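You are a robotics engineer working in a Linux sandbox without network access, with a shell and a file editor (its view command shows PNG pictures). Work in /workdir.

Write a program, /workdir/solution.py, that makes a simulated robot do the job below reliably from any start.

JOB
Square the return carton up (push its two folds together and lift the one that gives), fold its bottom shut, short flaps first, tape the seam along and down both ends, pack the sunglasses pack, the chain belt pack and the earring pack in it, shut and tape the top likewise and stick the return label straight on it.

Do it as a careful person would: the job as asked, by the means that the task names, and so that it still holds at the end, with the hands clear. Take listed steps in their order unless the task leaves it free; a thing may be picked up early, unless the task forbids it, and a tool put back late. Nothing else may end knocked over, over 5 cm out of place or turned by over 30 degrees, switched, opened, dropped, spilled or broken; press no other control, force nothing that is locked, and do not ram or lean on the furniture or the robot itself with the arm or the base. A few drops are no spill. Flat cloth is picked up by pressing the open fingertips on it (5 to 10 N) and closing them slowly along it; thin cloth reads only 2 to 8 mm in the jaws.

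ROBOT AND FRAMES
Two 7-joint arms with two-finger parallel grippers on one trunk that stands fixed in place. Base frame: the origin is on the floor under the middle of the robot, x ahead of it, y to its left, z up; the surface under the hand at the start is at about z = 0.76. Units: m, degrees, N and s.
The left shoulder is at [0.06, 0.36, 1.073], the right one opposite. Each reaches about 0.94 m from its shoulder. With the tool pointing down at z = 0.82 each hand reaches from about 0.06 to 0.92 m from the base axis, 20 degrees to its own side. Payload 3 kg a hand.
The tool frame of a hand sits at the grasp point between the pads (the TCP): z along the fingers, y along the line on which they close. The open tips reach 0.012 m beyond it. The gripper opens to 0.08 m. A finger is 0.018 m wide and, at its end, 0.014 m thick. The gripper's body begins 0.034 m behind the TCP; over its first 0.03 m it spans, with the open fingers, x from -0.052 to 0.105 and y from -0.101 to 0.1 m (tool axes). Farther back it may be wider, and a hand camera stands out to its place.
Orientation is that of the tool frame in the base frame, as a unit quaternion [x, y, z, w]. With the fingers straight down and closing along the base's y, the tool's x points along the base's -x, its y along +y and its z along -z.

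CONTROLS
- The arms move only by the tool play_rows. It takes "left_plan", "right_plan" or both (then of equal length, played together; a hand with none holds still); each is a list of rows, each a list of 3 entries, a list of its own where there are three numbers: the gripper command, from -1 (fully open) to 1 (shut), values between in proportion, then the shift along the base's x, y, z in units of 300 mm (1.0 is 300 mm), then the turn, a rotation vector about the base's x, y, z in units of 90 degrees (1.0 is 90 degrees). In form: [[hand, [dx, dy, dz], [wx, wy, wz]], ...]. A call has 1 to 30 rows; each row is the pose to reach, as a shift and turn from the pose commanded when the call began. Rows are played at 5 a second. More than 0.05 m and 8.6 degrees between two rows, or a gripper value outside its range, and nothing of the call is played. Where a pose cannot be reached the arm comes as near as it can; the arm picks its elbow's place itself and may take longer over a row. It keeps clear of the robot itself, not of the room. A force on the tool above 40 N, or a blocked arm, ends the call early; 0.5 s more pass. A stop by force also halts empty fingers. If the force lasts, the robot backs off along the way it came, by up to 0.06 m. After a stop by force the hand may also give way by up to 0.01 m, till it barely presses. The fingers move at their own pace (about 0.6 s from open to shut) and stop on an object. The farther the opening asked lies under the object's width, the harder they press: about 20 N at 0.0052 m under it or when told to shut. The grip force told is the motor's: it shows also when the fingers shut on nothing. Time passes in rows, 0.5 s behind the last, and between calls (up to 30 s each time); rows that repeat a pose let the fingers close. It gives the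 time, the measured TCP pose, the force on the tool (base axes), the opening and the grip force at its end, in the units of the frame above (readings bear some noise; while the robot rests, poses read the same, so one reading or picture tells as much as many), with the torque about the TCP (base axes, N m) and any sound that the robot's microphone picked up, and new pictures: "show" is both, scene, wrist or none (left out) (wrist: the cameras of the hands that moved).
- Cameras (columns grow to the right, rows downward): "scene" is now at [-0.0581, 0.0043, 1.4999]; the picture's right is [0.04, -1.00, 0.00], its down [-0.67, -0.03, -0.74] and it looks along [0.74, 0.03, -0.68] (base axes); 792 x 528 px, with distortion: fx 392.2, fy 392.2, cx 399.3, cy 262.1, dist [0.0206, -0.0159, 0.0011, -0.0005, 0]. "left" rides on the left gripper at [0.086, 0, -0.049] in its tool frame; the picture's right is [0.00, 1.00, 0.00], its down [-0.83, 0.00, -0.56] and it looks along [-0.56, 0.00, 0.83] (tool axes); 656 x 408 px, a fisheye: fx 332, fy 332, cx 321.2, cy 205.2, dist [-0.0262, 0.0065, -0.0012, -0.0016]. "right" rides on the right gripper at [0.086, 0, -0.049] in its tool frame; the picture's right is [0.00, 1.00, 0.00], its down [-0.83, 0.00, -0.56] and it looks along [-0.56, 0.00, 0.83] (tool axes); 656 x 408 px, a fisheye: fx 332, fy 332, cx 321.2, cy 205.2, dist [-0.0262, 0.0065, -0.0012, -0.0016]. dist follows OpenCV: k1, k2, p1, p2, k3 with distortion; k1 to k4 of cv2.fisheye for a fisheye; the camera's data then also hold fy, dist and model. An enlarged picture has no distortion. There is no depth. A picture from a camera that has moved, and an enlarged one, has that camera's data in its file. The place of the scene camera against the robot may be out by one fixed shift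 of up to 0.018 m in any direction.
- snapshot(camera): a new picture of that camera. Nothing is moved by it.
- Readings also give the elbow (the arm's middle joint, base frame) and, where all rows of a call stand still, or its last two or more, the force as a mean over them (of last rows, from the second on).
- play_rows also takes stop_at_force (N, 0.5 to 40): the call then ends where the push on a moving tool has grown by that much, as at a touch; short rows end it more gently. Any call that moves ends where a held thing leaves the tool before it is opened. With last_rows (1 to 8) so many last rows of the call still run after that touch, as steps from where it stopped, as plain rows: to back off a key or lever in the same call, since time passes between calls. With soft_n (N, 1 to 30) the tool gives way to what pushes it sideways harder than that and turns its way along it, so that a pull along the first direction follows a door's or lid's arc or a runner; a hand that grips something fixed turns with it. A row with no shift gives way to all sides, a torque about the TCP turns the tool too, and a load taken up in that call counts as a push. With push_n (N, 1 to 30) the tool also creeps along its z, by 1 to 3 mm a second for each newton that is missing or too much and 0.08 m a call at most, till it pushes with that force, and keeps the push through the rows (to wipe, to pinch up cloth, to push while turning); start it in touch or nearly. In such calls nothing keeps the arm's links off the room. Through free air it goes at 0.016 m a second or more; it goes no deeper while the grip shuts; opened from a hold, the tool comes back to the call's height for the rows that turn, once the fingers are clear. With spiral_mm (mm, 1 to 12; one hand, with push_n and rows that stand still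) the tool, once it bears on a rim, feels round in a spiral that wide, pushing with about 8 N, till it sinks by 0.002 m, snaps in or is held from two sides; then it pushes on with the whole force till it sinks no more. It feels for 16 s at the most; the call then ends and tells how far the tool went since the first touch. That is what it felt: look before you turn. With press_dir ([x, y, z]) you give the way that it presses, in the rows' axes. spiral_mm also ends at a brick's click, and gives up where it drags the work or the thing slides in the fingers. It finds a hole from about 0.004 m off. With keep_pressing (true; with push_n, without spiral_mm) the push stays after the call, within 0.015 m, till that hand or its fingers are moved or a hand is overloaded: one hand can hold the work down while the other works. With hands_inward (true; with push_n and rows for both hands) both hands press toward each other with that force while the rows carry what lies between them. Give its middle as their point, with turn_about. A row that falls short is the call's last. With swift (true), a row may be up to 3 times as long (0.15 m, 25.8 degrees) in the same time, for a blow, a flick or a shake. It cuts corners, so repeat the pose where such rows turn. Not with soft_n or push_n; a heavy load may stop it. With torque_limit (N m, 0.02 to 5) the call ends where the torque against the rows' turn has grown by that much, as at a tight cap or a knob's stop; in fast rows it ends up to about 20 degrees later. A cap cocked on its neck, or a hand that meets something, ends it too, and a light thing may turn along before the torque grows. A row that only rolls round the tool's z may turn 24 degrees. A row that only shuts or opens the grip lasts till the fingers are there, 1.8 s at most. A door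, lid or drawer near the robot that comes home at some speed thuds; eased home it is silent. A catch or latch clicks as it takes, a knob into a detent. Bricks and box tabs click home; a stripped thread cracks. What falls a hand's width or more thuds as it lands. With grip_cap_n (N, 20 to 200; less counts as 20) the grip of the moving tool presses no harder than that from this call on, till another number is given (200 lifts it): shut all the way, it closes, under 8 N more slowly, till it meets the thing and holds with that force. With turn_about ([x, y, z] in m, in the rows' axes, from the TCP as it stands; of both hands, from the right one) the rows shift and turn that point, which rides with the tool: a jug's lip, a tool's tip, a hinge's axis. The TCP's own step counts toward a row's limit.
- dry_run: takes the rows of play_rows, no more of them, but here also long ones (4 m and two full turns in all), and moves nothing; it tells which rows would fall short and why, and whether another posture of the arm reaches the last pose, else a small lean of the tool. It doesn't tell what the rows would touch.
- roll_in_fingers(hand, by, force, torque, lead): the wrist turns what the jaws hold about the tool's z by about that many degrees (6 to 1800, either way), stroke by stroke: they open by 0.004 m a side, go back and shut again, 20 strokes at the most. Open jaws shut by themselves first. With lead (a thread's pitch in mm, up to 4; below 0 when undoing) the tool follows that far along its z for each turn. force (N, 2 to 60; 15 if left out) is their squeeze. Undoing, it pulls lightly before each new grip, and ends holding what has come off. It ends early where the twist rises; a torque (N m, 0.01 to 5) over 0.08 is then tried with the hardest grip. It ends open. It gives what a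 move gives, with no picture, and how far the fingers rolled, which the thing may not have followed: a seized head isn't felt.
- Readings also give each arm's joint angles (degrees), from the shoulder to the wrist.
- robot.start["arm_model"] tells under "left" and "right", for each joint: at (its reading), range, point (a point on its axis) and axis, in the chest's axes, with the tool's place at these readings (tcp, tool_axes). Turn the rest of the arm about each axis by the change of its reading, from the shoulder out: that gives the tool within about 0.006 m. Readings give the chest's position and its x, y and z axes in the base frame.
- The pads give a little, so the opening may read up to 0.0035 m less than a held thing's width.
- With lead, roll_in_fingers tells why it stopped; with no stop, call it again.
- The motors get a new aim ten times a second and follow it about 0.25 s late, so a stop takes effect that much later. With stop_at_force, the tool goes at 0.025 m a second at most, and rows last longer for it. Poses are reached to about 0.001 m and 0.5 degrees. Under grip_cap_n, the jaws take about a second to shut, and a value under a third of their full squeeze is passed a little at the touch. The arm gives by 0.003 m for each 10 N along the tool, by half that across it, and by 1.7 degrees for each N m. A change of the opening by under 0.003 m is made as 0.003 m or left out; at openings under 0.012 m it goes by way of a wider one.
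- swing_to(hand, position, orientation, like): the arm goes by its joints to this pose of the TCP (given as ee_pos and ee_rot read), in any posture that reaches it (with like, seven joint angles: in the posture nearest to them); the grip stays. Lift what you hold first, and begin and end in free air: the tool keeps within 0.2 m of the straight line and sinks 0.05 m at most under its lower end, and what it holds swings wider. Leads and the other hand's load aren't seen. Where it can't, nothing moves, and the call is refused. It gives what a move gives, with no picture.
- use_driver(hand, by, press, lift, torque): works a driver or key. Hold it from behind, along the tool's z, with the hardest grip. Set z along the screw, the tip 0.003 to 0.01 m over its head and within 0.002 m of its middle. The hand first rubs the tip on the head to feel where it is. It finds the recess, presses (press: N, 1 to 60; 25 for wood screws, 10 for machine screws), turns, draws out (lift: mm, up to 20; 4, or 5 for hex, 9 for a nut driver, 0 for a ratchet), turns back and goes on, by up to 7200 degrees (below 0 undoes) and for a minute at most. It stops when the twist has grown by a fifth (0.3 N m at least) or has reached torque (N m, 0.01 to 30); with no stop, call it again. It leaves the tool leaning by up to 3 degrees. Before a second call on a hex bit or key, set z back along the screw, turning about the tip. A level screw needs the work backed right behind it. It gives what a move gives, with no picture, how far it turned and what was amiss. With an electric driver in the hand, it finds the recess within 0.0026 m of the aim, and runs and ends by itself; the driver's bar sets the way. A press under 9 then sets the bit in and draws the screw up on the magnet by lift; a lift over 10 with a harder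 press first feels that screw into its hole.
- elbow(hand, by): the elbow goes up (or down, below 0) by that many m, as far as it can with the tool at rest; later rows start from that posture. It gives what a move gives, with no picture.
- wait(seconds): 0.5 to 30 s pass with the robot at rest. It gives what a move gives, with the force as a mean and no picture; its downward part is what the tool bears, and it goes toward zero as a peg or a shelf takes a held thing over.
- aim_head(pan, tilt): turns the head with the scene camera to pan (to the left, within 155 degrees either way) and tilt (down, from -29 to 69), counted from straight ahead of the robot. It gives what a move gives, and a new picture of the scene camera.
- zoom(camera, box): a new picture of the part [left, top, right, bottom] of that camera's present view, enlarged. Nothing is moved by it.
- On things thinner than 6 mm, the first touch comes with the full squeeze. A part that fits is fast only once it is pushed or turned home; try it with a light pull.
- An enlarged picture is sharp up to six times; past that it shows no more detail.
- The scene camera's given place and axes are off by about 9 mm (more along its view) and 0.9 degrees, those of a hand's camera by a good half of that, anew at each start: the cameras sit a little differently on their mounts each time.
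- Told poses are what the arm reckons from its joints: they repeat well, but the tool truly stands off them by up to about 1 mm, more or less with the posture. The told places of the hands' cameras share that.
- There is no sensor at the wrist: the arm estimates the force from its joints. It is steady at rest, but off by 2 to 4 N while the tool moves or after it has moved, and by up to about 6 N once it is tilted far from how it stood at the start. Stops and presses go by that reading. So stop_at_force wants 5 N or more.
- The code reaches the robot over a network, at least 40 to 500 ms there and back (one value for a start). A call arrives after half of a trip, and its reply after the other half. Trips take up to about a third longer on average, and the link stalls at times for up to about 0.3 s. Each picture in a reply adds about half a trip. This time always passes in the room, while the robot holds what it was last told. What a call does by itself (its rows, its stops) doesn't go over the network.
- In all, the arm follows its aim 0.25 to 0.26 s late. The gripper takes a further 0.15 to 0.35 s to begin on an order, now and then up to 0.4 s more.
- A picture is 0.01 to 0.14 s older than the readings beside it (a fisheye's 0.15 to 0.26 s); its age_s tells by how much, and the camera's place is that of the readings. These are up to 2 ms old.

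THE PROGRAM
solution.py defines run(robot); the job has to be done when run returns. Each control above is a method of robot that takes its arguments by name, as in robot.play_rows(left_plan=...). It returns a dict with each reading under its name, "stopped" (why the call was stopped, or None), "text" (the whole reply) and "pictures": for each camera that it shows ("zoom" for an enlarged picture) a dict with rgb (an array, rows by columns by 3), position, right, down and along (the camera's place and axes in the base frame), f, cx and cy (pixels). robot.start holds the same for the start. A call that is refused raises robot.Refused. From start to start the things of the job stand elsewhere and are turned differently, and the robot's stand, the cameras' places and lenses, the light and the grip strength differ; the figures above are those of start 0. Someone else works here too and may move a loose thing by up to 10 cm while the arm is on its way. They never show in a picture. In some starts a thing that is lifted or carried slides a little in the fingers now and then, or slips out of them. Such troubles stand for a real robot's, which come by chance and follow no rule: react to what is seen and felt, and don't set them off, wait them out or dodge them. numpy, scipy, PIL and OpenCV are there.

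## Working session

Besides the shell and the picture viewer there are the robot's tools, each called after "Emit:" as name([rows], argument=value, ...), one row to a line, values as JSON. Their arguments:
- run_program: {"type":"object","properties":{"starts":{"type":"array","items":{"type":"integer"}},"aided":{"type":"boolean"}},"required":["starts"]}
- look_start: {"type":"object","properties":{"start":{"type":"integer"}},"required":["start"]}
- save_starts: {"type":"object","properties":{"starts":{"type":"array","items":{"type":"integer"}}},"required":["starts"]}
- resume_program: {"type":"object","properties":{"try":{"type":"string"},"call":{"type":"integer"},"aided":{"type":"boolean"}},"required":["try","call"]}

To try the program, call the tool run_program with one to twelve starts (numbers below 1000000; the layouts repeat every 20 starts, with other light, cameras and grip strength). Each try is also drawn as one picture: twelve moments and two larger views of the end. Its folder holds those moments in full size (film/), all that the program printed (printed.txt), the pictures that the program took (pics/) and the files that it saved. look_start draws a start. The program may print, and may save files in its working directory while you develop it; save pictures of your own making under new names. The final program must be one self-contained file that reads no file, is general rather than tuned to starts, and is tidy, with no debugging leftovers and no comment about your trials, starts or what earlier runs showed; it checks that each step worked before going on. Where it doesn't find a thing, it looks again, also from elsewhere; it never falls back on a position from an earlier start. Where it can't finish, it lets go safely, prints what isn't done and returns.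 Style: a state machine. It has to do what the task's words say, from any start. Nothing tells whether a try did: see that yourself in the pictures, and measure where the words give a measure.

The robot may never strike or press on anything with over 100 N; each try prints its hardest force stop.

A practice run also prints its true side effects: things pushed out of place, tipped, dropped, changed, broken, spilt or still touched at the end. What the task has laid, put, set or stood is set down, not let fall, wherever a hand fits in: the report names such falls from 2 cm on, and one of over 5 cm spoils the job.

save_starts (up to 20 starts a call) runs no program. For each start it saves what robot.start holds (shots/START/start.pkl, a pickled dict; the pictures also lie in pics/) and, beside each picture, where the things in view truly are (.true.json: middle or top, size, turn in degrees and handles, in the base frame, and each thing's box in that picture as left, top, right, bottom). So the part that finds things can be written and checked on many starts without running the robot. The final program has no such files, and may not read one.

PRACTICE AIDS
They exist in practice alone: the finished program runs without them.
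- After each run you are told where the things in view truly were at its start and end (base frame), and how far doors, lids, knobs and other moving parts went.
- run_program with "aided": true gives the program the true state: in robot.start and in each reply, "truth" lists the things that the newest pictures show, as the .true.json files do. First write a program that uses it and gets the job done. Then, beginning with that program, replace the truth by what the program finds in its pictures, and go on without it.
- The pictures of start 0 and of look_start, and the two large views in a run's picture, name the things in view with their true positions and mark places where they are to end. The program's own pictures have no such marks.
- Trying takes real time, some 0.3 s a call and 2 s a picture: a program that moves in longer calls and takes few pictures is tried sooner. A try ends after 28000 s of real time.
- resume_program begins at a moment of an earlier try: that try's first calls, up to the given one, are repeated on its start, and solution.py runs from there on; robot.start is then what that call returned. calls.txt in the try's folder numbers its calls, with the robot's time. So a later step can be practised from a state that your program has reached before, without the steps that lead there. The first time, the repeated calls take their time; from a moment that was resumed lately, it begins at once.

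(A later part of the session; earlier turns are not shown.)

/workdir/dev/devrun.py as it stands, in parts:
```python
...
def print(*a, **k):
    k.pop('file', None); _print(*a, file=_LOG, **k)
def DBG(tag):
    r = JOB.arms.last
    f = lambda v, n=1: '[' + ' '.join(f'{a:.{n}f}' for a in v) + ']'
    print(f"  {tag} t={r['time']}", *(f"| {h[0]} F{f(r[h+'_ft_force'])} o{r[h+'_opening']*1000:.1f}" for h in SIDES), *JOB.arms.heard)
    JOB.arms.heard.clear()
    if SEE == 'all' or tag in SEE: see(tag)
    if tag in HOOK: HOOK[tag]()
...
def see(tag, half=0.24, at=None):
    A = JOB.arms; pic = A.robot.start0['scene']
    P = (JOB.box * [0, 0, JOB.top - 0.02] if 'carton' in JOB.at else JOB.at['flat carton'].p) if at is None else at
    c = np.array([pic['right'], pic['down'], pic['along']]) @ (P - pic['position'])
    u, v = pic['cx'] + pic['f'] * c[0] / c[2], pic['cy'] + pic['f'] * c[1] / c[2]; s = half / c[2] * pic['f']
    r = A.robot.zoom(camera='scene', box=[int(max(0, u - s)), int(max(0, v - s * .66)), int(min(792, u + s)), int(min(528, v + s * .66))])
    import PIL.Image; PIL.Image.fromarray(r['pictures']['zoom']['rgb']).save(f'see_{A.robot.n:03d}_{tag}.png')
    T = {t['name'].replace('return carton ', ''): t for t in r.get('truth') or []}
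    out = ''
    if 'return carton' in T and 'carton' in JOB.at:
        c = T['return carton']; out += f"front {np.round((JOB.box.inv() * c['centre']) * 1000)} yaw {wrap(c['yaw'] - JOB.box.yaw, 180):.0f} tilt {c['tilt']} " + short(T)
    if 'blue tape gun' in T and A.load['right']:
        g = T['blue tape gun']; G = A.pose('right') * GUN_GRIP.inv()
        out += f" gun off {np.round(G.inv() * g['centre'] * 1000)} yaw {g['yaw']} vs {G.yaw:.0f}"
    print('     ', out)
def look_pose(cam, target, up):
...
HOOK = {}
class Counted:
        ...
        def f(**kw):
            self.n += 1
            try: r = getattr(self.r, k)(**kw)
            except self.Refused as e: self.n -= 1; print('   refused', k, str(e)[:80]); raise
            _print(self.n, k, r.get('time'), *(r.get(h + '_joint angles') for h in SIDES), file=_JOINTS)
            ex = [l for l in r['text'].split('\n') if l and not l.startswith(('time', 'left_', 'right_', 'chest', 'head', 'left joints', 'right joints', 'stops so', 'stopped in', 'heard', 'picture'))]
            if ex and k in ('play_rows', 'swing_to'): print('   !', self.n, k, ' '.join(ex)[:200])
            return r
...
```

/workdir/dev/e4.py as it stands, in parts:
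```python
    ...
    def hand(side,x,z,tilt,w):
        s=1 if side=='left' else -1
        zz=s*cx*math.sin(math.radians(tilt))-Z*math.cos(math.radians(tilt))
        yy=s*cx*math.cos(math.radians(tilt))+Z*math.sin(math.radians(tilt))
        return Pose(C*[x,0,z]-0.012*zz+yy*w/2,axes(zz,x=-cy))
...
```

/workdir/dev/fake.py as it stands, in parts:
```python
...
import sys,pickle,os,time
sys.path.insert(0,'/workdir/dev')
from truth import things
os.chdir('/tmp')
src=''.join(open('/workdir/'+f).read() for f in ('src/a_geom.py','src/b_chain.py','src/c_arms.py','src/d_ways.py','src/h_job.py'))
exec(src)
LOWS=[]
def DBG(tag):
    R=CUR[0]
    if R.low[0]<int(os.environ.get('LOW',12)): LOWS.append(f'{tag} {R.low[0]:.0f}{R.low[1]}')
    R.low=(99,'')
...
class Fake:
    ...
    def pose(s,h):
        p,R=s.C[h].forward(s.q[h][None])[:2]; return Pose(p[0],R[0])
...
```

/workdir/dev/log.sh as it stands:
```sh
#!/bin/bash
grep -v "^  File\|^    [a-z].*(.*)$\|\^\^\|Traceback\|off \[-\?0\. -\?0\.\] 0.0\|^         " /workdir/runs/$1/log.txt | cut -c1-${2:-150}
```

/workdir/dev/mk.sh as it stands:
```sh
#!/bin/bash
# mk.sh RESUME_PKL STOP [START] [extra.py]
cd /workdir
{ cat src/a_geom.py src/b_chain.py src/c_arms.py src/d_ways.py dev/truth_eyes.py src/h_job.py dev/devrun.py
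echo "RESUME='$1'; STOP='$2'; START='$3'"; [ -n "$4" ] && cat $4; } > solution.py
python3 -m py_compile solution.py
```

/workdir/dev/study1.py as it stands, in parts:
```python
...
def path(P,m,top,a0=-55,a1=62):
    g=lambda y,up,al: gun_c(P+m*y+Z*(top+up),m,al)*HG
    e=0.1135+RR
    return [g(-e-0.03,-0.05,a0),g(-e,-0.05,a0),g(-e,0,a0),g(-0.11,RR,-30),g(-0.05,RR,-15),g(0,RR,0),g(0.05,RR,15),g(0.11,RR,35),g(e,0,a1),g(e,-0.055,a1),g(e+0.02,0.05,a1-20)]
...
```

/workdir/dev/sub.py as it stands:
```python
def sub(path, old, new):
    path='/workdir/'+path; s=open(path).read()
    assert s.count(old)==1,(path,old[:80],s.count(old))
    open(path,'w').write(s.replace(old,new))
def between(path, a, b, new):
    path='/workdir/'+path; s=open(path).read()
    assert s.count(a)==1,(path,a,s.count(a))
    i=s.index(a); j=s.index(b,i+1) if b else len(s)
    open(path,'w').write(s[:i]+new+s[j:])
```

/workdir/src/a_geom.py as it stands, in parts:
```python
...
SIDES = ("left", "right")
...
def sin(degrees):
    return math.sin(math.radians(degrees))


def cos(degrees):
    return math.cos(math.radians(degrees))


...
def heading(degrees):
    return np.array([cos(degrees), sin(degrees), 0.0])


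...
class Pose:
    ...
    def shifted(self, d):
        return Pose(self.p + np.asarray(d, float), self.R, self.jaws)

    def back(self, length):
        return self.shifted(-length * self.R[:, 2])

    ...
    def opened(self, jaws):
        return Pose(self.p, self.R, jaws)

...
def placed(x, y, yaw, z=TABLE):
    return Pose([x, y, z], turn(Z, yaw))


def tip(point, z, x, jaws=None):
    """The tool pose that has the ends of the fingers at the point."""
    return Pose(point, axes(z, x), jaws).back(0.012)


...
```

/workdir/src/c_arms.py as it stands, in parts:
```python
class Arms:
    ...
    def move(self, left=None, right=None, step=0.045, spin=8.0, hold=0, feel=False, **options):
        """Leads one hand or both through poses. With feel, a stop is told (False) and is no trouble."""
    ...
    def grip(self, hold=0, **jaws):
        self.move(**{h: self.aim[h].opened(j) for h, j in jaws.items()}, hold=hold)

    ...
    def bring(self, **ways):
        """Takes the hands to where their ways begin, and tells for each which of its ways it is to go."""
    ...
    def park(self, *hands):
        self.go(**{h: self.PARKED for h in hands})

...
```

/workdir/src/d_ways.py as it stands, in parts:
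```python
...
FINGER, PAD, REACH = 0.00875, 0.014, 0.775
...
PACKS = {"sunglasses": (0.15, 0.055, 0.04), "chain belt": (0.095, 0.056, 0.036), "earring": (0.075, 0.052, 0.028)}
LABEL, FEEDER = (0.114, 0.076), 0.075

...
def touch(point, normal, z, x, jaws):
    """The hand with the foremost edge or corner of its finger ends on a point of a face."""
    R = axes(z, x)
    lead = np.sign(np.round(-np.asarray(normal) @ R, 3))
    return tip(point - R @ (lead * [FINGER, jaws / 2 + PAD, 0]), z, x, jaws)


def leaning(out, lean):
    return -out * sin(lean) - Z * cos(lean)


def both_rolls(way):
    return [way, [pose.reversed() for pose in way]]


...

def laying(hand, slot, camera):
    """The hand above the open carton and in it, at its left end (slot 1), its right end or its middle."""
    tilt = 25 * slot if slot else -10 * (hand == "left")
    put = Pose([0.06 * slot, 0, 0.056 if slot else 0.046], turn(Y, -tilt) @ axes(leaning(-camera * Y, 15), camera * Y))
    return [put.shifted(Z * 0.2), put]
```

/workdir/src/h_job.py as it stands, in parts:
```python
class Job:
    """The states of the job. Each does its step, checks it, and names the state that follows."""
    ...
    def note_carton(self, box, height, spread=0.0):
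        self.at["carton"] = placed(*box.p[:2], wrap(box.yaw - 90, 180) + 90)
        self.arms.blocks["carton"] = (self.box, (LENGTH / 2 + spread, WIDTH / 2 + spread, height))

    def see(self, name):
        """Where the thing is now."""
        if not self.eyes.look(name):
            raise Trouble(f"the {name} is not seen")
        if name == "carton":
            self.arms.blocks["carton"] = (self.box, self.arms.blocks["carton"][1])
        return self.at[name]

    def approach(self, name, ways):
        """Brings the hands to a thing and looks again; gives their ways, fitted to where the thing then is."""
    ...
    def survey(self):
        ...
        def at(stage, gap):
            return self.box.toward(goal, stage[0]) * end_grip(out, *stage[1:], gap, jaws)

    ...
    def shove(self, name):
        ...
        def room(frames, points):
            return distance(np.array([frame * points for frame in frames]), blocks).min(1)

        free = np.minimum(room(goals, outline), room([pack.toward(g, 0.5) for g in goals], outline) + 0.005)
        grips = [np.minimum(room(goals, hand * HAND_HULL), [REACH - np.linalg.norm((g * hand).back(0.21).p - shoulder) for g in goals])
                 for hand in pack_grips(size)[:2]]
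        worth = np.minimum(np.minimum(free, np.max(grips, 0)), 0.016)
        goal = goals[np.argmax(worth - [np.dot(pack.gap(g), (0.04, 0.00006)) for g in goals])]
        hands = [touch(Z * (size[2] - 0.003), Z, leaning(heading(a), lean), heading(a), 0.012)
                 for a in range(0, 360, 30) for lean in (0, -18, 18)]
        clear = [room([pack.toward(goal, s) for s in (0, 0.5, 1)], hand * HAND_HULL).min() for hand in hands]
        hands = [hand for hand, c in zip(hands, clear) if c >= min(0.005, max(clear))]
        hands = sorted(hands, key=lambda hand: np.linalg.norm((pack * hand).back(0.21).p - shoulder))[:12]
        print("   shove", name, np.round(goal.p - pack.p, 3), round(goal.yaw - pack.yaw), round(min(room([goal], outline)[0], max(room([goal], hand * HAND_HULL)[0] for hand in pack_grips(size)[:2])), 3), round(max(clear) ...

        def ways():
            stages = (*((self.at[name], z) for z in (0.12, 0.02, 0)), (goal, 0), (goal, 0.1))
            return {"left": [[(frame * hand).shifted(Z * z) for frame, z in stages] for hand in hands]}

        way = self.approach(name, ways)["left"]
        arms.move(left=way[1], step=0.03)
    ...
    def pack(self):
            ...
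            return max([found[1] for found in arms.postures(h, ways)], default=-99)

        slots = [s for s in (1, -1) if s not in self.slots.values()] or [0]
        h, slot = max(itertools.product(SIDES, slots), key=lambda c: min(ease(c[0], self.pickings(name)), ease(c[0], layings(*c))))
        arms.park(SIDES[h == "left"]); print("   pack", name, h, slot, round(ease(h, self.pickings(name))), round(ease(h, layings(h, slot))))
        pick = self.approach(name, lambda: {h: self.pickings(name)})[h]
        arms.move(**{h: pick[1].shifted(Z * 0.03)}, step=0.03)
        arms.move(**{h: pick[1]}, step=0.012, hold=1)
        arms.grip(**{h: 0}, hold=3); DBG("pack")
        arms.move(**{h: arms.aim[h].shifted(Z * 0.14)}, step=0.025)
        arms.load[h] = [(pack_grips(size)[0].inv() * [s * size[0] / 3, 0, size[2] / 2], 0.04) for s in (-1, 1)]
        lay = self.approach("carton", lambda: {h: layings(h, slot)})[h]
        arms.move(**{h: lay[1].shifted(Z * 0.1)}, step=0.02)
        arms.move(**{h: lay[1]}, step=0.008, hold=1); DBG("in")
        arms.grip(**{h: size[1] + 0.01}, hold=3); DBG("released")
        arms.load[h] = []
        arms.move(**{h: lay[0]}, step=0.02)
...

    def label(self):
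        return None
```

Emit:
run_program(starts=[13,9,17], aided=true)

```text
start 13: the program ran to its end; ended at 948 s after 514 calls; force stops 0; side effects: return shades broken; picture: runs/053_start13/film.png
truly, at the start (base frame, m): return carton middle [0.584, -0.11, 0.762], turned -84.0 degrees; sunglasses pack middle [0.659, 0.131, 0.78], turned -66.0 degrees; return carton inside top [0.54, -0.115, 0.843], turned -84.0 degrees; chain belt pack middle [0.461, 0.1, 0.778], turned -126.0 degrees; earring pack middle [0.448, 0.212, 0.774], turned -75.0 degrees; return label middle [0.639, 0.268, 0.835], turned -80.0 degrees; return carton back wall middle [0.602, -0.269, 0.771], turned to 178.0 degrees (shut 90.0, open 0.0); return carton back top flap middle [0.693, -0.259, 0.771], turned to 0.0 degrees (shut 90.0, open 0.0); return carton back bottom flap middle [0.511, -0.279, 0.771], turned to 0.0 degrees (shut 90.0, open 0.0); label feeder middle [0.665, 0.272, 0.797], turned -80.0 degrees; return carton right bottom flap middle [0.518, -0.308, 0.765], turned to -0.0 degrees (shut 90.0, open 0.0); blue tape gun middle [0.598, -0.523, 0.789], turned 14.0 degrees; leaflet middle [0.87, -0.15, 0.893], turned -90.0 degrees; return carton front top flap middle [0.675, -0.1, 0.762], turned to 0.0 degrees (shut 90.0, open 0.0); return carton left wall middle [0.581, -0.08, 0.768], turned to 2.0 degrees (shut 90.0, open 0.0); return carton front bottom flap middle [0.493, -0.12, 0.762], turned to 0.0 degrees (shut 90.0, open 0.0)
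truly, at the end (base frame, m): return carton middle [0.654, -0.108, 0.812], turned -71.0 degrees; earring pack middle [0.454, 0.186, 0.774], turned -77.0 degrees; return label middle [0.639, 0.268, 0.835], turned -80.0 degrees; return carton left top flap middle [0.553, -0.068, 0.859], turned to 90.0 degrees (shut 90.0, open 0.0); return carton front top flap middle [0.616, -0.122, 0.863], turned to 90.3 degrees (shut 90.0, open 0.0); return carton back top flap middle [0.538, -0.149, 0.863], turned to 90.3 degrees (shut 90.0, open 0.0); return carton left wall middle [0.54, -0.03, 0.812], turned to 89.8 degrees (shut 90.0, open 0.0); blue tape gun middle [0.599, -0.523, 0.789], turned 14.0 degrees; return carton right top flap middle [0.6, -0.203, 0.859], turned to 90.0 degrees (shut 90.0, open 0.0); return carton back wall middle [0.5, -0.163, 0.812], turned to 90.2 degrees (shut 90.0, open 0.0); return carton back bottom flap middle [0.538, -0.149, 0.762], turned to 90.0 degrees (shut 90.0, open 0.0); return carton right wall middle [0.614, -0.241, 0.812], turned to 89.8 degrees (shut 90.0, open 0.0); leaflet middle [0.87, -0.15, 0.893], turned -90.0 degrees; dragon t-shirt middle [0.554, -0.904, 0.801], its own corners (two of the hem, then the upper outer ends) [[0.419, -0.86, 0.762], [0.555, -0.886, 0.761], [0.469, -0.98, 0.763], [0.485, -0.826, 0.761]], the middle of its top edge [0.694, -0.913, 0.769], 13% lying open; label feeder middle [0.665, 0.272, 0.797], turned -80.0 degrees
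truly, parts that move: return carton back wall turns from 90 (shut) to 0 (open) degrees: 178 at the start, 85.3 to 178 on the way, 90.2 at the end; return carton back top flap turns from 90 (shut) to 0 (open) degrees: 0 at the start, -74.4 to 90.3 on the way, 90.3 at the end; return carton back bottom flap turns from 90 (shut) to 0 (open) degrees: 0 at the start, -0.4 to 90.3 on the way, 90 at the end; return carton right bottom flap turns from 90 (shut) to 0 (open) degrees: -0 at the start, -0 to 90.8 on the way, 89.7 at the end; return carton front top flap turns from 90 (shut) to 0 (open) degrees: 0 at the start, -73.1 to 90.3 on the way, 90.3 at the end; return carton left wall turns from 90 (shut) to 0 (open) degrees: 2 at the start, 2 to 94.7 on the way, 89.8 at the end; return carton front bottom flap turns from 90 (shut) to 0 (open) degrees: 0 at the start, 0 to 90.3 on the way, 90 at the end; return carton left top flap turns from 90 (shut) to 0 (open) degrees: 0 at the start, -94.2 to 91.7 on the way, 90 at the end

start 9: the program ran to its end; ended at 886 s after 591 calls; force stops 0; side effects: none; picture: runs/053_start9/film.png
truly, at the start (base frame, m): return carton middle [0.541, -0.143, 0.762], turned -69.0 degrees; sunglasses pack middle [0.667, 0.047, 0.78], turned -92.0 degrees; return carton inside top [0.499, -0.159, 0.843], turned -69.0 degrees; chain belt pack middle [0.481, 0.062, 0.778], turned 174.0 degrees; earring pack middle [0.546, 0.17, 0.774], turned -179.0 degrees; return label middle [0.653, 0.196, 0.835], turned -88.0 degrees; return carton back bottom flap middle [0.512, -0.325, 0.771], turned to 0.0 degrees (shut 90.0, open 0.0); return carton back wall middle [0.598, -0.293, 0.771], turned to 178.0 degrees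 (shut 90.0, open 0.0); return carton front bottom flap middle [0.455, -0.176, 0.762], turned to 0.0 degrees (shut 90.0, open 0.0); return carton left bottom flap middle [0.448, -0.146, 0.768], turned to 0.0 degrees (shut 90.0, open 0.0); return carton left wall middle [0.53, -0.115, 0.768], turned to 2.0 degrees (shut 90.0, open 0.0); return carton back top flap middle [0.683, -0.26, 0.771], turned to 0.0 degrees (shut 90.0, open 0.0); return carton front top flap middle [0.626, -0.111, 0.762], turned to 0.0 degrees (shut 90.0, open 0.0); label feeder middle [0.679, 0.197, 0.797], turned -88.0 degrees; return carton left top flap middle [0.612, -0.084, 0.768], turned to 0.0 degrees (shut 90.0, open 0.0); blue tape gun middle [0.601, -0.55, 0.789], turned 12.0 degrees
truly, at the end (base frame, m): return carton middle [0.639, -0.138, 0.812], turned -70.0 degrees; return label middle [0.653, 0.196, 0.835], turned -88.0 degrees; return carton left top flap middle [0.538, -0.099, 0.859], turned to 90.0 degrees (shut 90.0, open 0.0); return carton front top flap middle [0.601, -0.152, 0.863], turned to 90.3 degrees (shut 90.0, open 0.0); return carton back top flap middle [0.524, -0.18, 0.863], turned to 90.3 degrees (shut 90.0, open 0.0); return carton left wall middle [0.524, -0.061, 0.812], turned to 89.8 degrees (shut 90.0, open 0.0); blue tape gun middle [0.603, -0.55, 0.789], turned 12.0 degrees; return carton right top flap middle [0.587, -0.233, 0.859], turned to 90.0 degrees (shut 90.0, open 0.0); return carton back wall middle [0.486, -0.194, 0.812], turned to 90.2 degrees (shut 90.0, open 0.0); return carton back bottom flap middle [0.524, -0.18, 0.762], turned to 90.0 degrees (shut 90.0, open 0.0); return carton right wall middle [0.601, -0.271, 0.812], turned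 to 89.8 degrees (shut 90.0, open 0.0); leaflet middle [0.87, -0.2, 0.893], turned -90.0 degrees; label feeder middle [0.679, 0.197, 0.797], turned -88.0 degrees; dragon t-shirt middle [0.554, -0.954, 0.801], its own corners (two of the hem, then the upper outer ends) [[0.419, -0.91, 0.762], [0.555, -0.936, 0.761], [0.469, -1.03, 0.763], [0.485, -0.876, 0.761]], the middle of its top edge [0.694, -0.963, 0.769], 13% lying open
truly, parts that move: return carton back bottom flap turns from 90 (shut) to 0 (open) degrees: 0 at the start, -0.3 to 90.3 on the way, 90 at the end; return carton back wall turns from 90 (shut) to 0 (open) degrees: 178 at the start, 84.7 to 178 on the way, 90.2 at the end; return carton front bottom flap turns from 90 (shut) to 0 (open) degrees: 0 at the start, 0 to 90.3 on the way, 90 at the end; return carton left bottom flap turns from 90 (shut) to 0 (open) degrees: 0 at the start, 0 to 91.2 on the way, 89.7 at the end; return carton left wall turns from 90 (shut) to 0 (open) degrees: 2 at the start, 2 to 95.3 on the way, 89.8 at the end; return carton back top flap turns from 90 (shut) to 0 (open) degrees: 0 at the start, -74.9 to 90.3 on the way, 90.3 at the end; return carton front top flap turns from 90 (shut) to 0 (open) degrees: 0 at the start, -70.8 to 90.3 on the way, 90.3 at the end; return carton left top flap turns from 90 (shut) to 0 (open) degrees: 0 at the start, -93.5 to 91.5 on the way, 90 at the end

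start 17: the program ran to its end; ended at 834 s after 516 calls; force stops 0; side effects: return hoops broken; picture: runs/053_start17/film.png
truly, at the start (base frame, m): return carton middle [0.674, -0.205, 0.762], turned -114.0 degrees; sunglasses pack middle [0.772, -0.005, 0.78], turned -78.0 degrees; return carton inside top [0.633, -0.187, 0.843], turned -114.0 degrees; chain belt pack middle [0.55, 0.022, 0.778], turned -93.0 degrees; earring pack middle [0.615, 0.15, 0.774], turned 40.0 degrees; return label middle [0.741, 0.142, 0.835], turned -80.0 degrees; return carton back wall middle [0.608, -0.351, 0.771], turned to 178.0 degrees (shut 90.0, open 0.0); label feeder middle [0.767, 0.146, 0.797], turned -80.0 degrees; return carton back bottom flap middle [0.524, -0.313, 0.771], turned to 0.0 degrees (shut 90.0, open 0.0); return carton back top flap middle [0.691, -0.388, 0.771], turned to 0.0 degrees (shut 90.0, open 0.0); return carton right bottom flap middle [0.516, -0.342, 0.765], turned to -0.0 degrees (shut 90.0, open 0.0); return carton left wall middle [0.686, -0.178, 0.768], turned to 2.0 degrees (shut 90.0, open 0.0); return carton front bottom flap middle [0.59, -0.167, 0.762], turned to 0.0 degrees (shut 90.0, open 0.0); return carton left bottom flap middle [0.606, -0.142, 0.768], turned to 0.0 degrees (shut 90.0, open 0.0); return carton front top flap middle [0.757, -0.243, 0.762], turned to 0.0 degrees (shut 90.0, open 0.0); return carton left top flap middle [0.766, -0.214, 0.768], turned to 0.0 degrees (shut 90.0, open 0.0)
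truly, at the end (base frame, m): return carton middle [0.684, -0.201, 0.812], turned -72.0 degrees; return carton left top flap middle [0.584, -0.159, 0.859], turned to 90.0 degrees (shut 90.0, open 0.0); return carton back top flap middle [0.567, -0.239, 0.863], turned to 90.3 degrees (shut 90.0, open 0.0); return carton front top flap middle [0.645, -0.214, 0.863], turned to 90.3 degrees (shut 90.0, open 0.0); return carton left wall middle [0.571, -0.12, 0.812], turned to 89.8 degrees (shut 90.0, open 0.0); blue tape gun middle [0.713, -0.61, 0.789], turned 7.0 degrees; return carton right top flap middle [0.628, -0.294, 0.859], turned to 90.0 degrees (shut 90.0, open 0.0); return carton back wall middle [0.528, -0.252, 0.812], turned to 90.2 degrees (shut 90.0, open 0.0); return carton left bottom flap middle [0.584, -0.159, 0.765], turned to 89.7 degrees (shut 90.0, open 0.0); return carton back bottom flap middle [0.567, -0.239, 0.762], turned to 90.0 degrees (shut 90.0, open 0.0); return carton right wall middle [0.64, -0.333, 0.812], turned to 89.8 degrees (shut 90.0, open 0.0); return carton right bottom flap middle [0.628, -0.294, 0.765], turned to 89.7 degrees (shut 90.0, open 0.0); dragon t-shirt middle [0.654, -1.004, 0.801], its own corners (two of the hem, then the upper outer ends) [[0.519, -0.96, 0.762], [0.655, -0.986, 0.761], [0.569, -1.08, 0.763], [0.585, -0.926, 0.761]], the middle of its top edge [0.794, -1.013, 0.769], 13% lying open; label feeder middle [0.767, 0.146, 0.797], turned -80.0 degrees; leaflet middle [0.97, -0.25, 0.893], turned -90.0 degrees
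truly, parts that move: return carton back wall turns from 90 (shut) to 0 (open) degrees: 178 at the start, 85.5 to 178 on the way, 90.2 at the end; return carton back bottom flap turns from 90 (shut) to 0 (open) degrees: 0 at the start, 0 to 90.3 on the way, 90 at the end; return carton back top flap turns from 90 (shut) to 0 (open) degrees: 0 at the start, -75.7 to 90.3 on the way, 90.3 at the end; return carton right bottom flap turns from 90 (shut) to 0 (open) degrees: -0 at the start, -0 to 90.9 on the way, 89.7 at the end; return carton left wall turns from 90 (shut) to 0 (open) degrees: 2 at the start, 2 to 94.5 on the way, 89.8 at the end; return carton front bottom flap turns from 90 (shut) to 0 (open) degrees: 0 at the start, -0.6 to 90.3 on the way, 90 at the end; return carton left bottom flap turns from 90 (shut) to 0 (open) degrees: 0 at the start, 0 to 90.5 on the way, 89.7 at the end; return carton front top flap turns from 90 (shut) to 0 (open) degrees: 0 at the start, -70.9 to 90.3 on the way, 90.3 at the end
```

```bash
cd /workdir; for s in 13 9 17; do echo "### $s"; dev/log.sh 053_start$s 170 | sed -n '/== pack/,/== fold_short/p' | grep -v "^      \|see carton" ; done; cat runs/053_start13/printed.txt | head
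```

```text
### 13
== pack call 256 t=474.9 rt=909
   shove sunglasses [ 0.03  -0.045  0.   ] 0 0.018 0.028
  on pack t=487.2 | l F[-3.5 2.8 9.2] o11.6 | r F[-1.8 -2.5 1.9] o59.8
    see sunglasses [0.689 0.087] 24 tilt 0 off [-0.  1.] 0.0 
== pack call 269 t=491.1 rt=934
   pack sunglasses left 1 44 35
  pack t=506.9 | l F[-1.4 0.1 4.5] o45.9 | r F[-1.2 1.0 0.5] o59.8 crack, crack
  in t=525.5 | l F[1.8 0.9 -2.2] o45.9 | r F[-1.0 -0.5 1.0] o59.8
  released t=527.3 | l F[2.3 0.5 -1.3] o64.9 | r F[-1.1 -0.5 1.1] o59.8
== pack call 294 t=531.0 rt=1011
   pack chain belt right -1 48 35
  pack t=550.1 | l F[0.6 0.2 0.1] o64.9 | r F[-2.2 -0.1 5.2] o52.7
  in t=566.3 | l F[-0.6 1.0 -0.9] o64.9 | r F[-0.4 1.2 1.1] o52.7
  released t=568.3 | l F[-0.5 1.1 -1.0] o64.9 | r F[0.0 1.0 1.7] o66.0
== pack call 320 t=572.0 rt=1087
   pack earring right 0 40 41
  pack t=585.1 | l F[-0.2 1.3 -1.0] o64.9 | r F[-0.5 -2.9 30.2] o0.0
  in t=600.6 | l F[-1.5 0.2 -0.3] o64.9 | r F[-1.7 0.0 1.3] o0.0
  released t=602.8 | l F[-1.5 0.3 -0.4] o64.9 | r F[-1.7 0.0 1.2] o62.6
== fold_short call 343 t=606.4 rt=1134
### 9
== pack call 257 t=412.7 rt=842
   shove sunglasses [0.015 0.    0.   ] 45 0.007 0.02
  on pack t=423.1 | l F[-3.6 2.5 6.0] o12.5 | r F[0.9 -2.2 0.2] o60.0
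    see sunglasses [0.67  0.046] 1 tilt 0 off [-12.  -1.] -42.0 
== pack call 269 t=427.7 rt=865
   shove sunglasses [0.015 0.    0.   ] 45 0.011 0.018
  on pack t=434.7 | l F[-2.6 2.2 3.5] o12.2 | r F[0.3 -2.1 1.5] o60.0
    see sunglasses [0.673 0.044] 4 tilt 0 off [-12.  -2.] -42.0 
== pack call 281 t=439.3 rt=887
   shove sunglasses [0.03 0.   0.  ] 45 0.016 0.018
  on pack t=446.4 | l F[-1.4 2.0 5.8] o12.6 | r F[0.3 -0.7 1.2] o60.0
    see sunglasses [0.682 0.04 ] 12 tilt 0 off [-21.  -4.] -37.0 
== pack call 293 t=451.0 rt=912
   shove sunglasses [0.03 0.   0.  ] 45 0.015 0.01
  on pack t=457.9 | l F[-1.8 0.4 4.7] o12.2 | r F[1.1 -1.7 1.1] o60.0
    see sunglasses [0.692 0.036] 20 tilt 0 off [-20.  -4.] -37.0 
== pack call 305 t=462.5 rt=935
   shove sunglasses [0.03 0.   0.  ] 45 0.021 0.02
  on pack t=470.1 | l F[-3.0 1.4 4.2] o12.0 | r F[0.4 -1.8 1.4] o60.0
    see sunglasses [0.701 0.036] 25 tilt 0 off [-21.   0.] -40.0 
== pack call 317 t=474.7 rt=956
   shove sunglasses [0.03 0.   0.  ] 15 0.016 0.026
  on pack t=481.2 | l F[-1.8 2.6 3.6] o12.5 | r F[0.0 -1.4 1.0] o60.0
    see sunglasses [0.727 0.035] 38 tilt 0 off [-4. -1.] -2.0 
== pack call 329 t=484.2 rt=973
   pack sunglasses left 1 41 35
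  pack t=499.2 | l F[-2.7 -0.5 0.5] o51.4 | r F[0.7 -1.1 0.8] o60.0
   MOVED carton (0.039428902414577215, 1.0000000000000044)
  in t=512.7 | l F[-1.9 0.1 0.7] o51.4 | r F[0.5 -1.5 1.3] o60.0
  released t=514.3 | l F[-1.7 0.4 1.4] o65.4 | r F[0.4 -1.4 1.1] o60.0
== pack call 358 t=517.3 rt=1038
   pack chain belt right -1 52 35
  pack t=532.1 | l F[-1.2 1.8 -0.2] o65.4 | r F[-0.4 -1.1 0.9] o54.6
  in t=544.9 | l F[-3.6 0.3 0.5] o65.4 | r F[0.4 -2.6 0.7] o54.6
  released t=546.4 | l F[-3.6 0.3 0.4] o65.4 | r F[0.4 -2.5 2.1] o65.6
== pack call 384 t=549.5 rt=1096
   shove earring [ 0.    -0.075  0.   ] 0 0.027 0.028
  on pack t=558.6 | l F[-3.8 2.8 6.9] o12.0 | r F[0.6 -2.1 0.2] o65.6
    see earring [0.546 0.096] -89 tilt 0 off [0. 1.] 0.0 
== pack call 396 t=562.4 rt=1116
   pack earring right 0 50 36
  pack t=576.7 | l F[-1.2 1.4 -0.1] o12.2 | r F[-0.3 -0.4 1.9] o50.2
  in t=594.6 | l F[-2.1 1.7 -0.5] o12.2 | r F[0.2 -1.9 1.4] o50.2
  released t=596.2 | l F[-2.2 1.7 -0.6] o12.2 | r F[0.3 -2.0 1.7] o62.2
== fold_short call 423 t=599.2 rt=1182
### 17
== pack call 250 t=409.1 rt=786
   shove sunglasses [-0.045  0.     0.   ] 30 0.019 0.023
  on pack t=422.0 | l F[-2.9 0.8 6.7] o12.4 | r F[0.2 0.3 0.3] o59.9
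    see sunglasses [ 0.731 -0.004] 31 tilt 0 off [4. 1.] -11.0 
== pack call 263 t=425.9 rt=810
   pack sunglasses left 1 33 15
  pack t=439.9 | l F[-0.8 2.7 1.5] o54.0 | r F[-1.0 -0.2 0.8] o59.9
  in t=451.6 | l F[-0.3 2.9 0.5] o53.7 | r F[2.6 -0.2 1.5] o59.9
  released t=453.3 | l F[-0.3 2.7 1.5] o64.8 | r F[2.6 -0.4 1.6] o59.9
== pack call 287 t=456.5 rt=863
   pack chain belt right -1 31 35
  pack t=473.3 | l F[0.1 1.1 1.3] o64.8 | r F[-0.4 -0.7 1.9] o54.5
  in t=488.1 | l F[-0.8 2.1 2.0] o64.8 | r F[0.4 -0.2 2.5] o54.5
  released t=490.0 | l F[-0.8 2.3 2.2] o64.8 | r F[0.4 0.3 2.0] o66.4
== pack call 313 t=493.1 rt=930
   shove earring [-0.015  0.015  0.   ] 0 0.02 0.045
  on pack t=502.0 | l F[-0.6 1.0 5.1] o12.4 | r F[2.1 -0.5 0.6] o66.4
    see earring [0.601 0.164] 130 tilt 0 off [ 1. -1.] 0.0 
== pack call 325 t=504.9 rt=948
   pack earring right 0 34 43
  pack t=518.1 | l F[0.0 1.9 2.1] o12.4 | r F[2.1 -0.3 0.5] o45.9 crack
  in t=531.2 | l F[-1.4 1.6 0.2] o12.4 | r F[-0.2 -0.3 -0.3] o45.9
  released t=533.1 | l F[-1.4 1.7 0.2] o12.4 | r F[-0.2 0.1 0.0] o61.8
== fold_short call 349 t=536.2 rt=1011
```

```bash
cd /workdir
cat > /tmp/e.py <<'E'
import sys; sys.path.insert(0,'/workdir/dev')
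from sub import *
sub('src/h_job.py','arms.grip(**{h: 0}, hold=3); DBG("pack")','arms.grip(**{h: size[1] - 0.0035}, hold=4); DBG("pack")')
between('src/h_job.py','        hands = [touch(Z * (size[2]','        clear = [room','''        hands = [on_pack(size, a, lean) for a in range(0, 360, 30) for lean in (0, -18, 18)]
''')
sub('src/h_job.py','''key=lambda hand: np.linalg.norm((pack * hand).back(0.21).p - shoulder))[:12]''','''key=lambda hand: max(REACH, np.linalg.norm((pack * hand).back(0.21).p - shoulder)) - 0.1 * hand.jaws)[:8]''')
sub('src/d_ways.py','def laying(','''def on_pack(size, yaw, lean):
    """The finger ends pressed on a pack's top, as far apart as they fit on it."""
    spread = min((size[0] - 0.026) / (abs(sin(yaw)) + 1e-6), (size[1] - 0.022) / (abs(cos(yaw)) + 1e-6), 0.08)
    return touch(Z * (size[2] - 0.0045), Z, leaning(heading(yaw), lean), heading(yaw), spread - PAD)


def laying(''')
open('/workdir/src/d_ways.py','a').write('''

def on_tab(ahead, up, pitch, camera, jaws):
    """The hand on the label's free end (frame: the flat label, x from that end to the other), moved ahead and up."""
    return tip(X * (TAB - LABEL[0] / 2 + ahead) + Z * up, leaning(-X, 90 - pitch), camera * Y, jaws)


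def peeling(camera):
    """Round the end that stands over the feeder, and up till the label is off."""
    return [on_tab(-0.05, 0.06, 33, camera, 0.04), on_tab(-0.035, 0, 33, camera, 0.04), on_tab(0, 0, 33, camera, 0.04),
            on_tab(0, 0, 33, camera, 0), on_tab(0.006, 0.025, 42, camera, 0), on_tab(0.034, 0.075, 50, camera, 0),
            on_tab(0.04, 0.15, 50, camera, 0)]


def sticking(camera):
    """The label comes down on its far end and is rolled flat from there."""
    return [on_tab(ahead, up, 50, camera, 0) for ahead, up in ((0.034, 0.13), (0.034, 0.08), (0.034, 0.072), (0.012, 0.04), (0.003, 0.012))]


def on_label(x, y, up, jaws=0.022):
    """The backs of the finger ends on the laid label, leaning so far that they slide."""
    return touch(X * x + Y * y + Z * up, Z, leaning(X, 52), -X, jaws)
''')
sub('src/d_ways.py','LABEL, FEEDER = (0.114, 0.076), 0.075','LABEL, TAB, FEEDER = (0.114, 0.076), 0.018, 0.075')
between('src/h_job.py','    def label(',None,'''    def label(self):
        arms = self.arms
        arms.park("right")

        def spot():
            return self.box * placed(0, 0.041, 180, self.top)

        def ways():
            return {"left": [[*(self.at["label"] * pose for pose in peeling(camera)), *(spot() * pose for pose in sticking(camera))]
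                             for camera in (1, -1)]}

        way = self.approach("label", ways)["left"]
        camera = np.sign(way[0].R[:, 0] @ self.at["label"].R[:, 1])
        arms.move(left=way[1], step=0.025)
        arms.move(left=way[2], step=0.01, hold=1); DBG("at tab")
        arms.grip(left=0, hold=3); DBG("pinched")
        arms.move(left=way[4], step=0.008); DBG("peeling")
        arms.move(left=way[5:7], step=0.008); DBG("peeled")
        arms.move(left=way[7], step=0.025)
        self.see("carton"); DBG("over")
        way = [spot() * pose for pose in sticking(camera)]
        wipe = arms.bring(right=both_rolls([spot() * on_label(*s) for s in ((0.13, 0, 0.06), (0.045, 0, 0.02), (0.045, 0, -0.003), (-0.01, 0, -0.003), (-0.06, 0, -0.003), (-0.06, 0, 0.05))]))["right"]
        arms.move(left=way[1], step=0.015); DBG("near")
        arms.move(left=way[2:4], step=0.006); DBG("bent")
        arms.move(left=way[4], step=0.006); DBG("down")
        arms.move(right=wipe[1], step=0.02)
        arms.move(right=wipe[2], step=0.006, hold=1); DBG("pressed")
        arms.move(left=way[4].shifted(Z * 0.008).opened(0.016), hold=3); DBG("opened")
        arms.move(left=arms.aim["left"].shifted(spot().R @ [-0.05, 0, 0.005]), step=0.008); DBG("left")
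        arms.move(left=arms.aim["left"].shifted(spot().R @ [-0.1, 0, 0.08]))
        arms.move(right=wipe[3:5], step=0.008); DBG("wiped")
        arms.move(right=wipe[5], step=0.02)
        arms.park(*SIDES); DBG("end")
        return None
''')
sub('dev/devrun.py',"o{r[h+'_opening']*1000:.1f}\"","o{r[h+'_opening']*1000:.1f}/{r[h+'_gripper_force']:.0f}\"")
sub('dev/devrun.py',"    print('     ', out)","    if STATE[0] == 'label': out = str({k: v for k, v in T.get('return label', {}).items() if k not in ('name', 'box')})\n    print('     ', out)")
E
python3 /tmp/e.py; export OMP_NUM_THREADS=1; cat > dev/part.py <<'E'
"""kinematic dry run of single states: part.py STATE[,STATE] END [layouts]"""
import sys; sys.path.insert(0,'/workdir/dev')
from fake import *
import fake,io,contextlib
def one(n):
    fake.N=n; R=Fake(n); job=Job(R); job.survey(); job.end=sys.argv[2]; job.note_carton(placed(*job.place,112),job.top); o=[]
    job.slots={k:0 for k in PACKS}
    for s in sys.argv[1].split(','):
        LOWS.clear()
        with contextlib.redirect_stdout(io.StringIO()):
            try: getattr(job,s)()
            except Trouble as e: import traceback; LOWS.append(f'FAIL {e} '+'>'.join(f'{f.name}:{f.lineno}' for f in traceback.extract_tb(e.__traceback__)))
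        o+=LOWS
    return f'{n} '+','.join(o)
if __name__=='__main__':
    import multiprocessing as mp
    with mp.Pool(2) as p:
        for l in p.imap(one,[int(a) for a in sys.argv[3:]] or range(20)): print(l,flush=True)
E
python3 dev/part.py label top; tail -3 runs/053_start17/log.txt
```

```text
0 at tab 9lJ,pinched 12lJ,left 10l6,wiped 10l6
1 at tab 8lJ,pinched 9lJ
2 at tab 5lJ,pinched 8lJ
3 FAIL a pose is out of reach one:11>label:1020>approach:668>bring:322
4 over 9l6,wiped 6l6,end 6l6
5 
6 
7 at tab 2lJ,pinched 4lJ,peeling 9lJ
8 
9 at tab 12lJ
10 at tab 9lJ,pinched 11lJ,left 11l6,wiped 11l6,end 12l6
11 wiped 11l6,end 11l6
12 at tab 8lJ,pinched 9lJ,peeled 11l6,over 10l6
13 
14 at tab 6lJ,pinched 8lJ
15 at tab 5lJ,pinched 7lJ,peeling 12lJ,bent 12l6,down 9l6,pressed 9l6,opened 9l6,left 6l6,wiped 6l6,end 8l6
16 at tab 8lJ,pinched 9lJ,down 10l6,pressed 10l6,opened 11l6,left 8l6,wiped 2l6,end 2l6
17 
18 
19 
  taped t=833.6 | l F[0.8 0.4 2.7] o28.1 | r F[0.4 -1.3 0.7] o50.0
      front [ -0. -83.  52.] yaw 0 tilt 90 Bb=90 Bt=90 Fb=90 Ft=90 LW=90 Lb=90 Lt=90 Rt=90
== label call 516 t=833.6 rt=1774
```

```bash
cd /workdir; cat > dev/ex.py <<'E'
RECORD=False
def shot(tag, cam, P, half=0.1):
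    A = JOB.arms; pic = A.robot.snapshot(camera=cam)['pictures'][cam] if cam != 'scene' else A.robot.start0['scene']
    c = np.array([pic['right'], pic['down'], pic['along']]) @ (P - pic['position']); r = np.hypot(c[0], c[1]); t = np.arctan2(r, c[2]) / r if cam != 'scene' else 1 / c[2]
    u, v = pic['cx'] + pic['f'] * c[0] * t, pic['cy'] + pic['f'] * c[1] * t; s = half / np.linalg.norm(c) * pic['f']; W, H = (792, 528) if cam == 'scene' else (656, 408)
    try: r = A.robot.zoom(camera=cam, box=[int(max(0, u - s)), int(max(0, v - s * .75)), int(min(W, u + s)), int(min(H, v + s * .75))])
    except Exception as e: print(tag, e); return
    import PIL.Image; PIL.Image.fromarray(r['pictures']['zoom']['rgb']).save(f'see_{A.robot.n:03d}_{tag}_{cam}.png')
    for t in r.get('truth') or []:
        if t['name'] == 'return label': print('     ', cam, {k: v for k, v in t.items() if k not in ('name', 'box')}, 'tcp', np.round(A.pose('left').p, 3))
for tag in ('at tab', 'pinched', 'peeling', 'peeled', 'near', 'bent', 'down', 'pressed', 'opened', 'left', 'wiped', 'end'):
    def f(tag=tag):
        P = JOB.arms.pose('left') * [0, 0, 0.04] if tag not in ('left', 'wiped', 'end') else JOB.box * [0, 0.04, JOB.top]
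        shot(tag, 'left' if tag not in ('left', 'wiped', 'end') else 'right', P); shot(tag, 'scene', P, 0.12)
    HOOK[tag] = f
E
dev/mk.sh /workdir/runs/053_start17/state_516.pkl "" "" dev/ex.py
```

```text
(no output)
```

Emit:
resume_program(try="053_start17", call=516, aided=true)

```text
start 17: the program ran to its end; ended at 916 s after 66 calls; force stops 0; side effects: return hoops broken; picture: runs/054_start17/film.png
truly, at the start (base frame, m): return carton middle [0.674, -0.205, 0.762], turned -114.0 degrees; sunglasses pack middle [0.772, -0.005, 0.78], turned -78.0 degrees; return carton inside top [0.633, -0.187, 0.843], turned -114.0 degrees; chain belt pack middle [0.55, 0.022, 0.778], turned -93.0 degrees; earring pack middle [0.615, 0.15, 0.774], turned 40.0 degrees; return label middle [0.741, 0.142, 0.835], turned -80.0 degrees; return carton back wall middle [0.608, -0.351, 0.771], turned to 178.0 degrees (shut 90.0, open 0.0); label feeder middle [0.767, 0.146, 0.797], turned -80.0 degrees; return carton back bottom flap middle [0.524, -0.313, 0.771], turned to 0.0 degrees (shut 90.0, open 0.0); return carton back top flap middle [0.691, -0.388, 0.771], turned to 0.0 degrees (shut 90.0, open 0.0); return carton right bottom flap middle [0.516, -0.342, 0.765], turned to -0.0 degrees (shut 90.0, open 0.0); return carton left wall middle [0.686, -0.178, 0.768], turned to 2.0 degrees (shut 90.0, open 0.0); return carton front bottom flap middle [0.59, -0.167, 0.762], turned to 0.0 degrees (shut 90.0, open 0.0); return carton left bottom flap middle [0.606, -0.142, 0.768], turned to 0.0 degrees (shut 90.0, open 0.0); return carton front top flap middle [0.757, -0.243, 0.762], turned to 0.0 degrees (shut 90.0, open 0.0); return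 carton left top flap middle [0.766, -0.214, 0.768], turned to 0.0 degrees (shut 90.0, open 0.0)
truly, at the end (base frame, m): return carton middle [0.663, -0.134, 0.812], turned -74.0 degrees; return label middle [0.545, -0.166, 0.865], turned -165.0 degrees
truly, parts that move: return carton back wall turns from 90 (shut) to 0 (open) degrees: 178 at the start, 85.5 to 178 on the way, 90.2 at the end; return carton back bottom flap turns from 90 (shut) to 0 (open) degrees: 0 at the start, 0 to 90.3 on the way, 90 at the end; return carton back top flap turns from 90 (shut) to 0 (open) degrees: 0 at the start, -75.7 to 90.3 on the way, 90.2 at the end; return carton right bottom flap turns from 90 (shut) to 0 (open) degrees: -0 at the start, -0 to 90.9 on the way, 89.7 at the end; return carton left wall turns from 90 (shut) to 0 (open) degrees: 2 at the start, 2 to 94.5 on the way, 89.8 at the end; return carton front bottom flap turns from 90 (shut) to 0 (open) degrees: 0 at the start, -0.6 to 90.3 on the way, 90 at the end; return carton left bottom flap turns from 90 (shut) to 0 (open) degrees: 0 at the start, 0 to 90.5 on the way, 89.7 at the end; return carton front top flap turns from 90 (shut) to 0 (open) degrees: 0 at the start, -70.9 to 90.2 on the way, 90.2 at the end
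```

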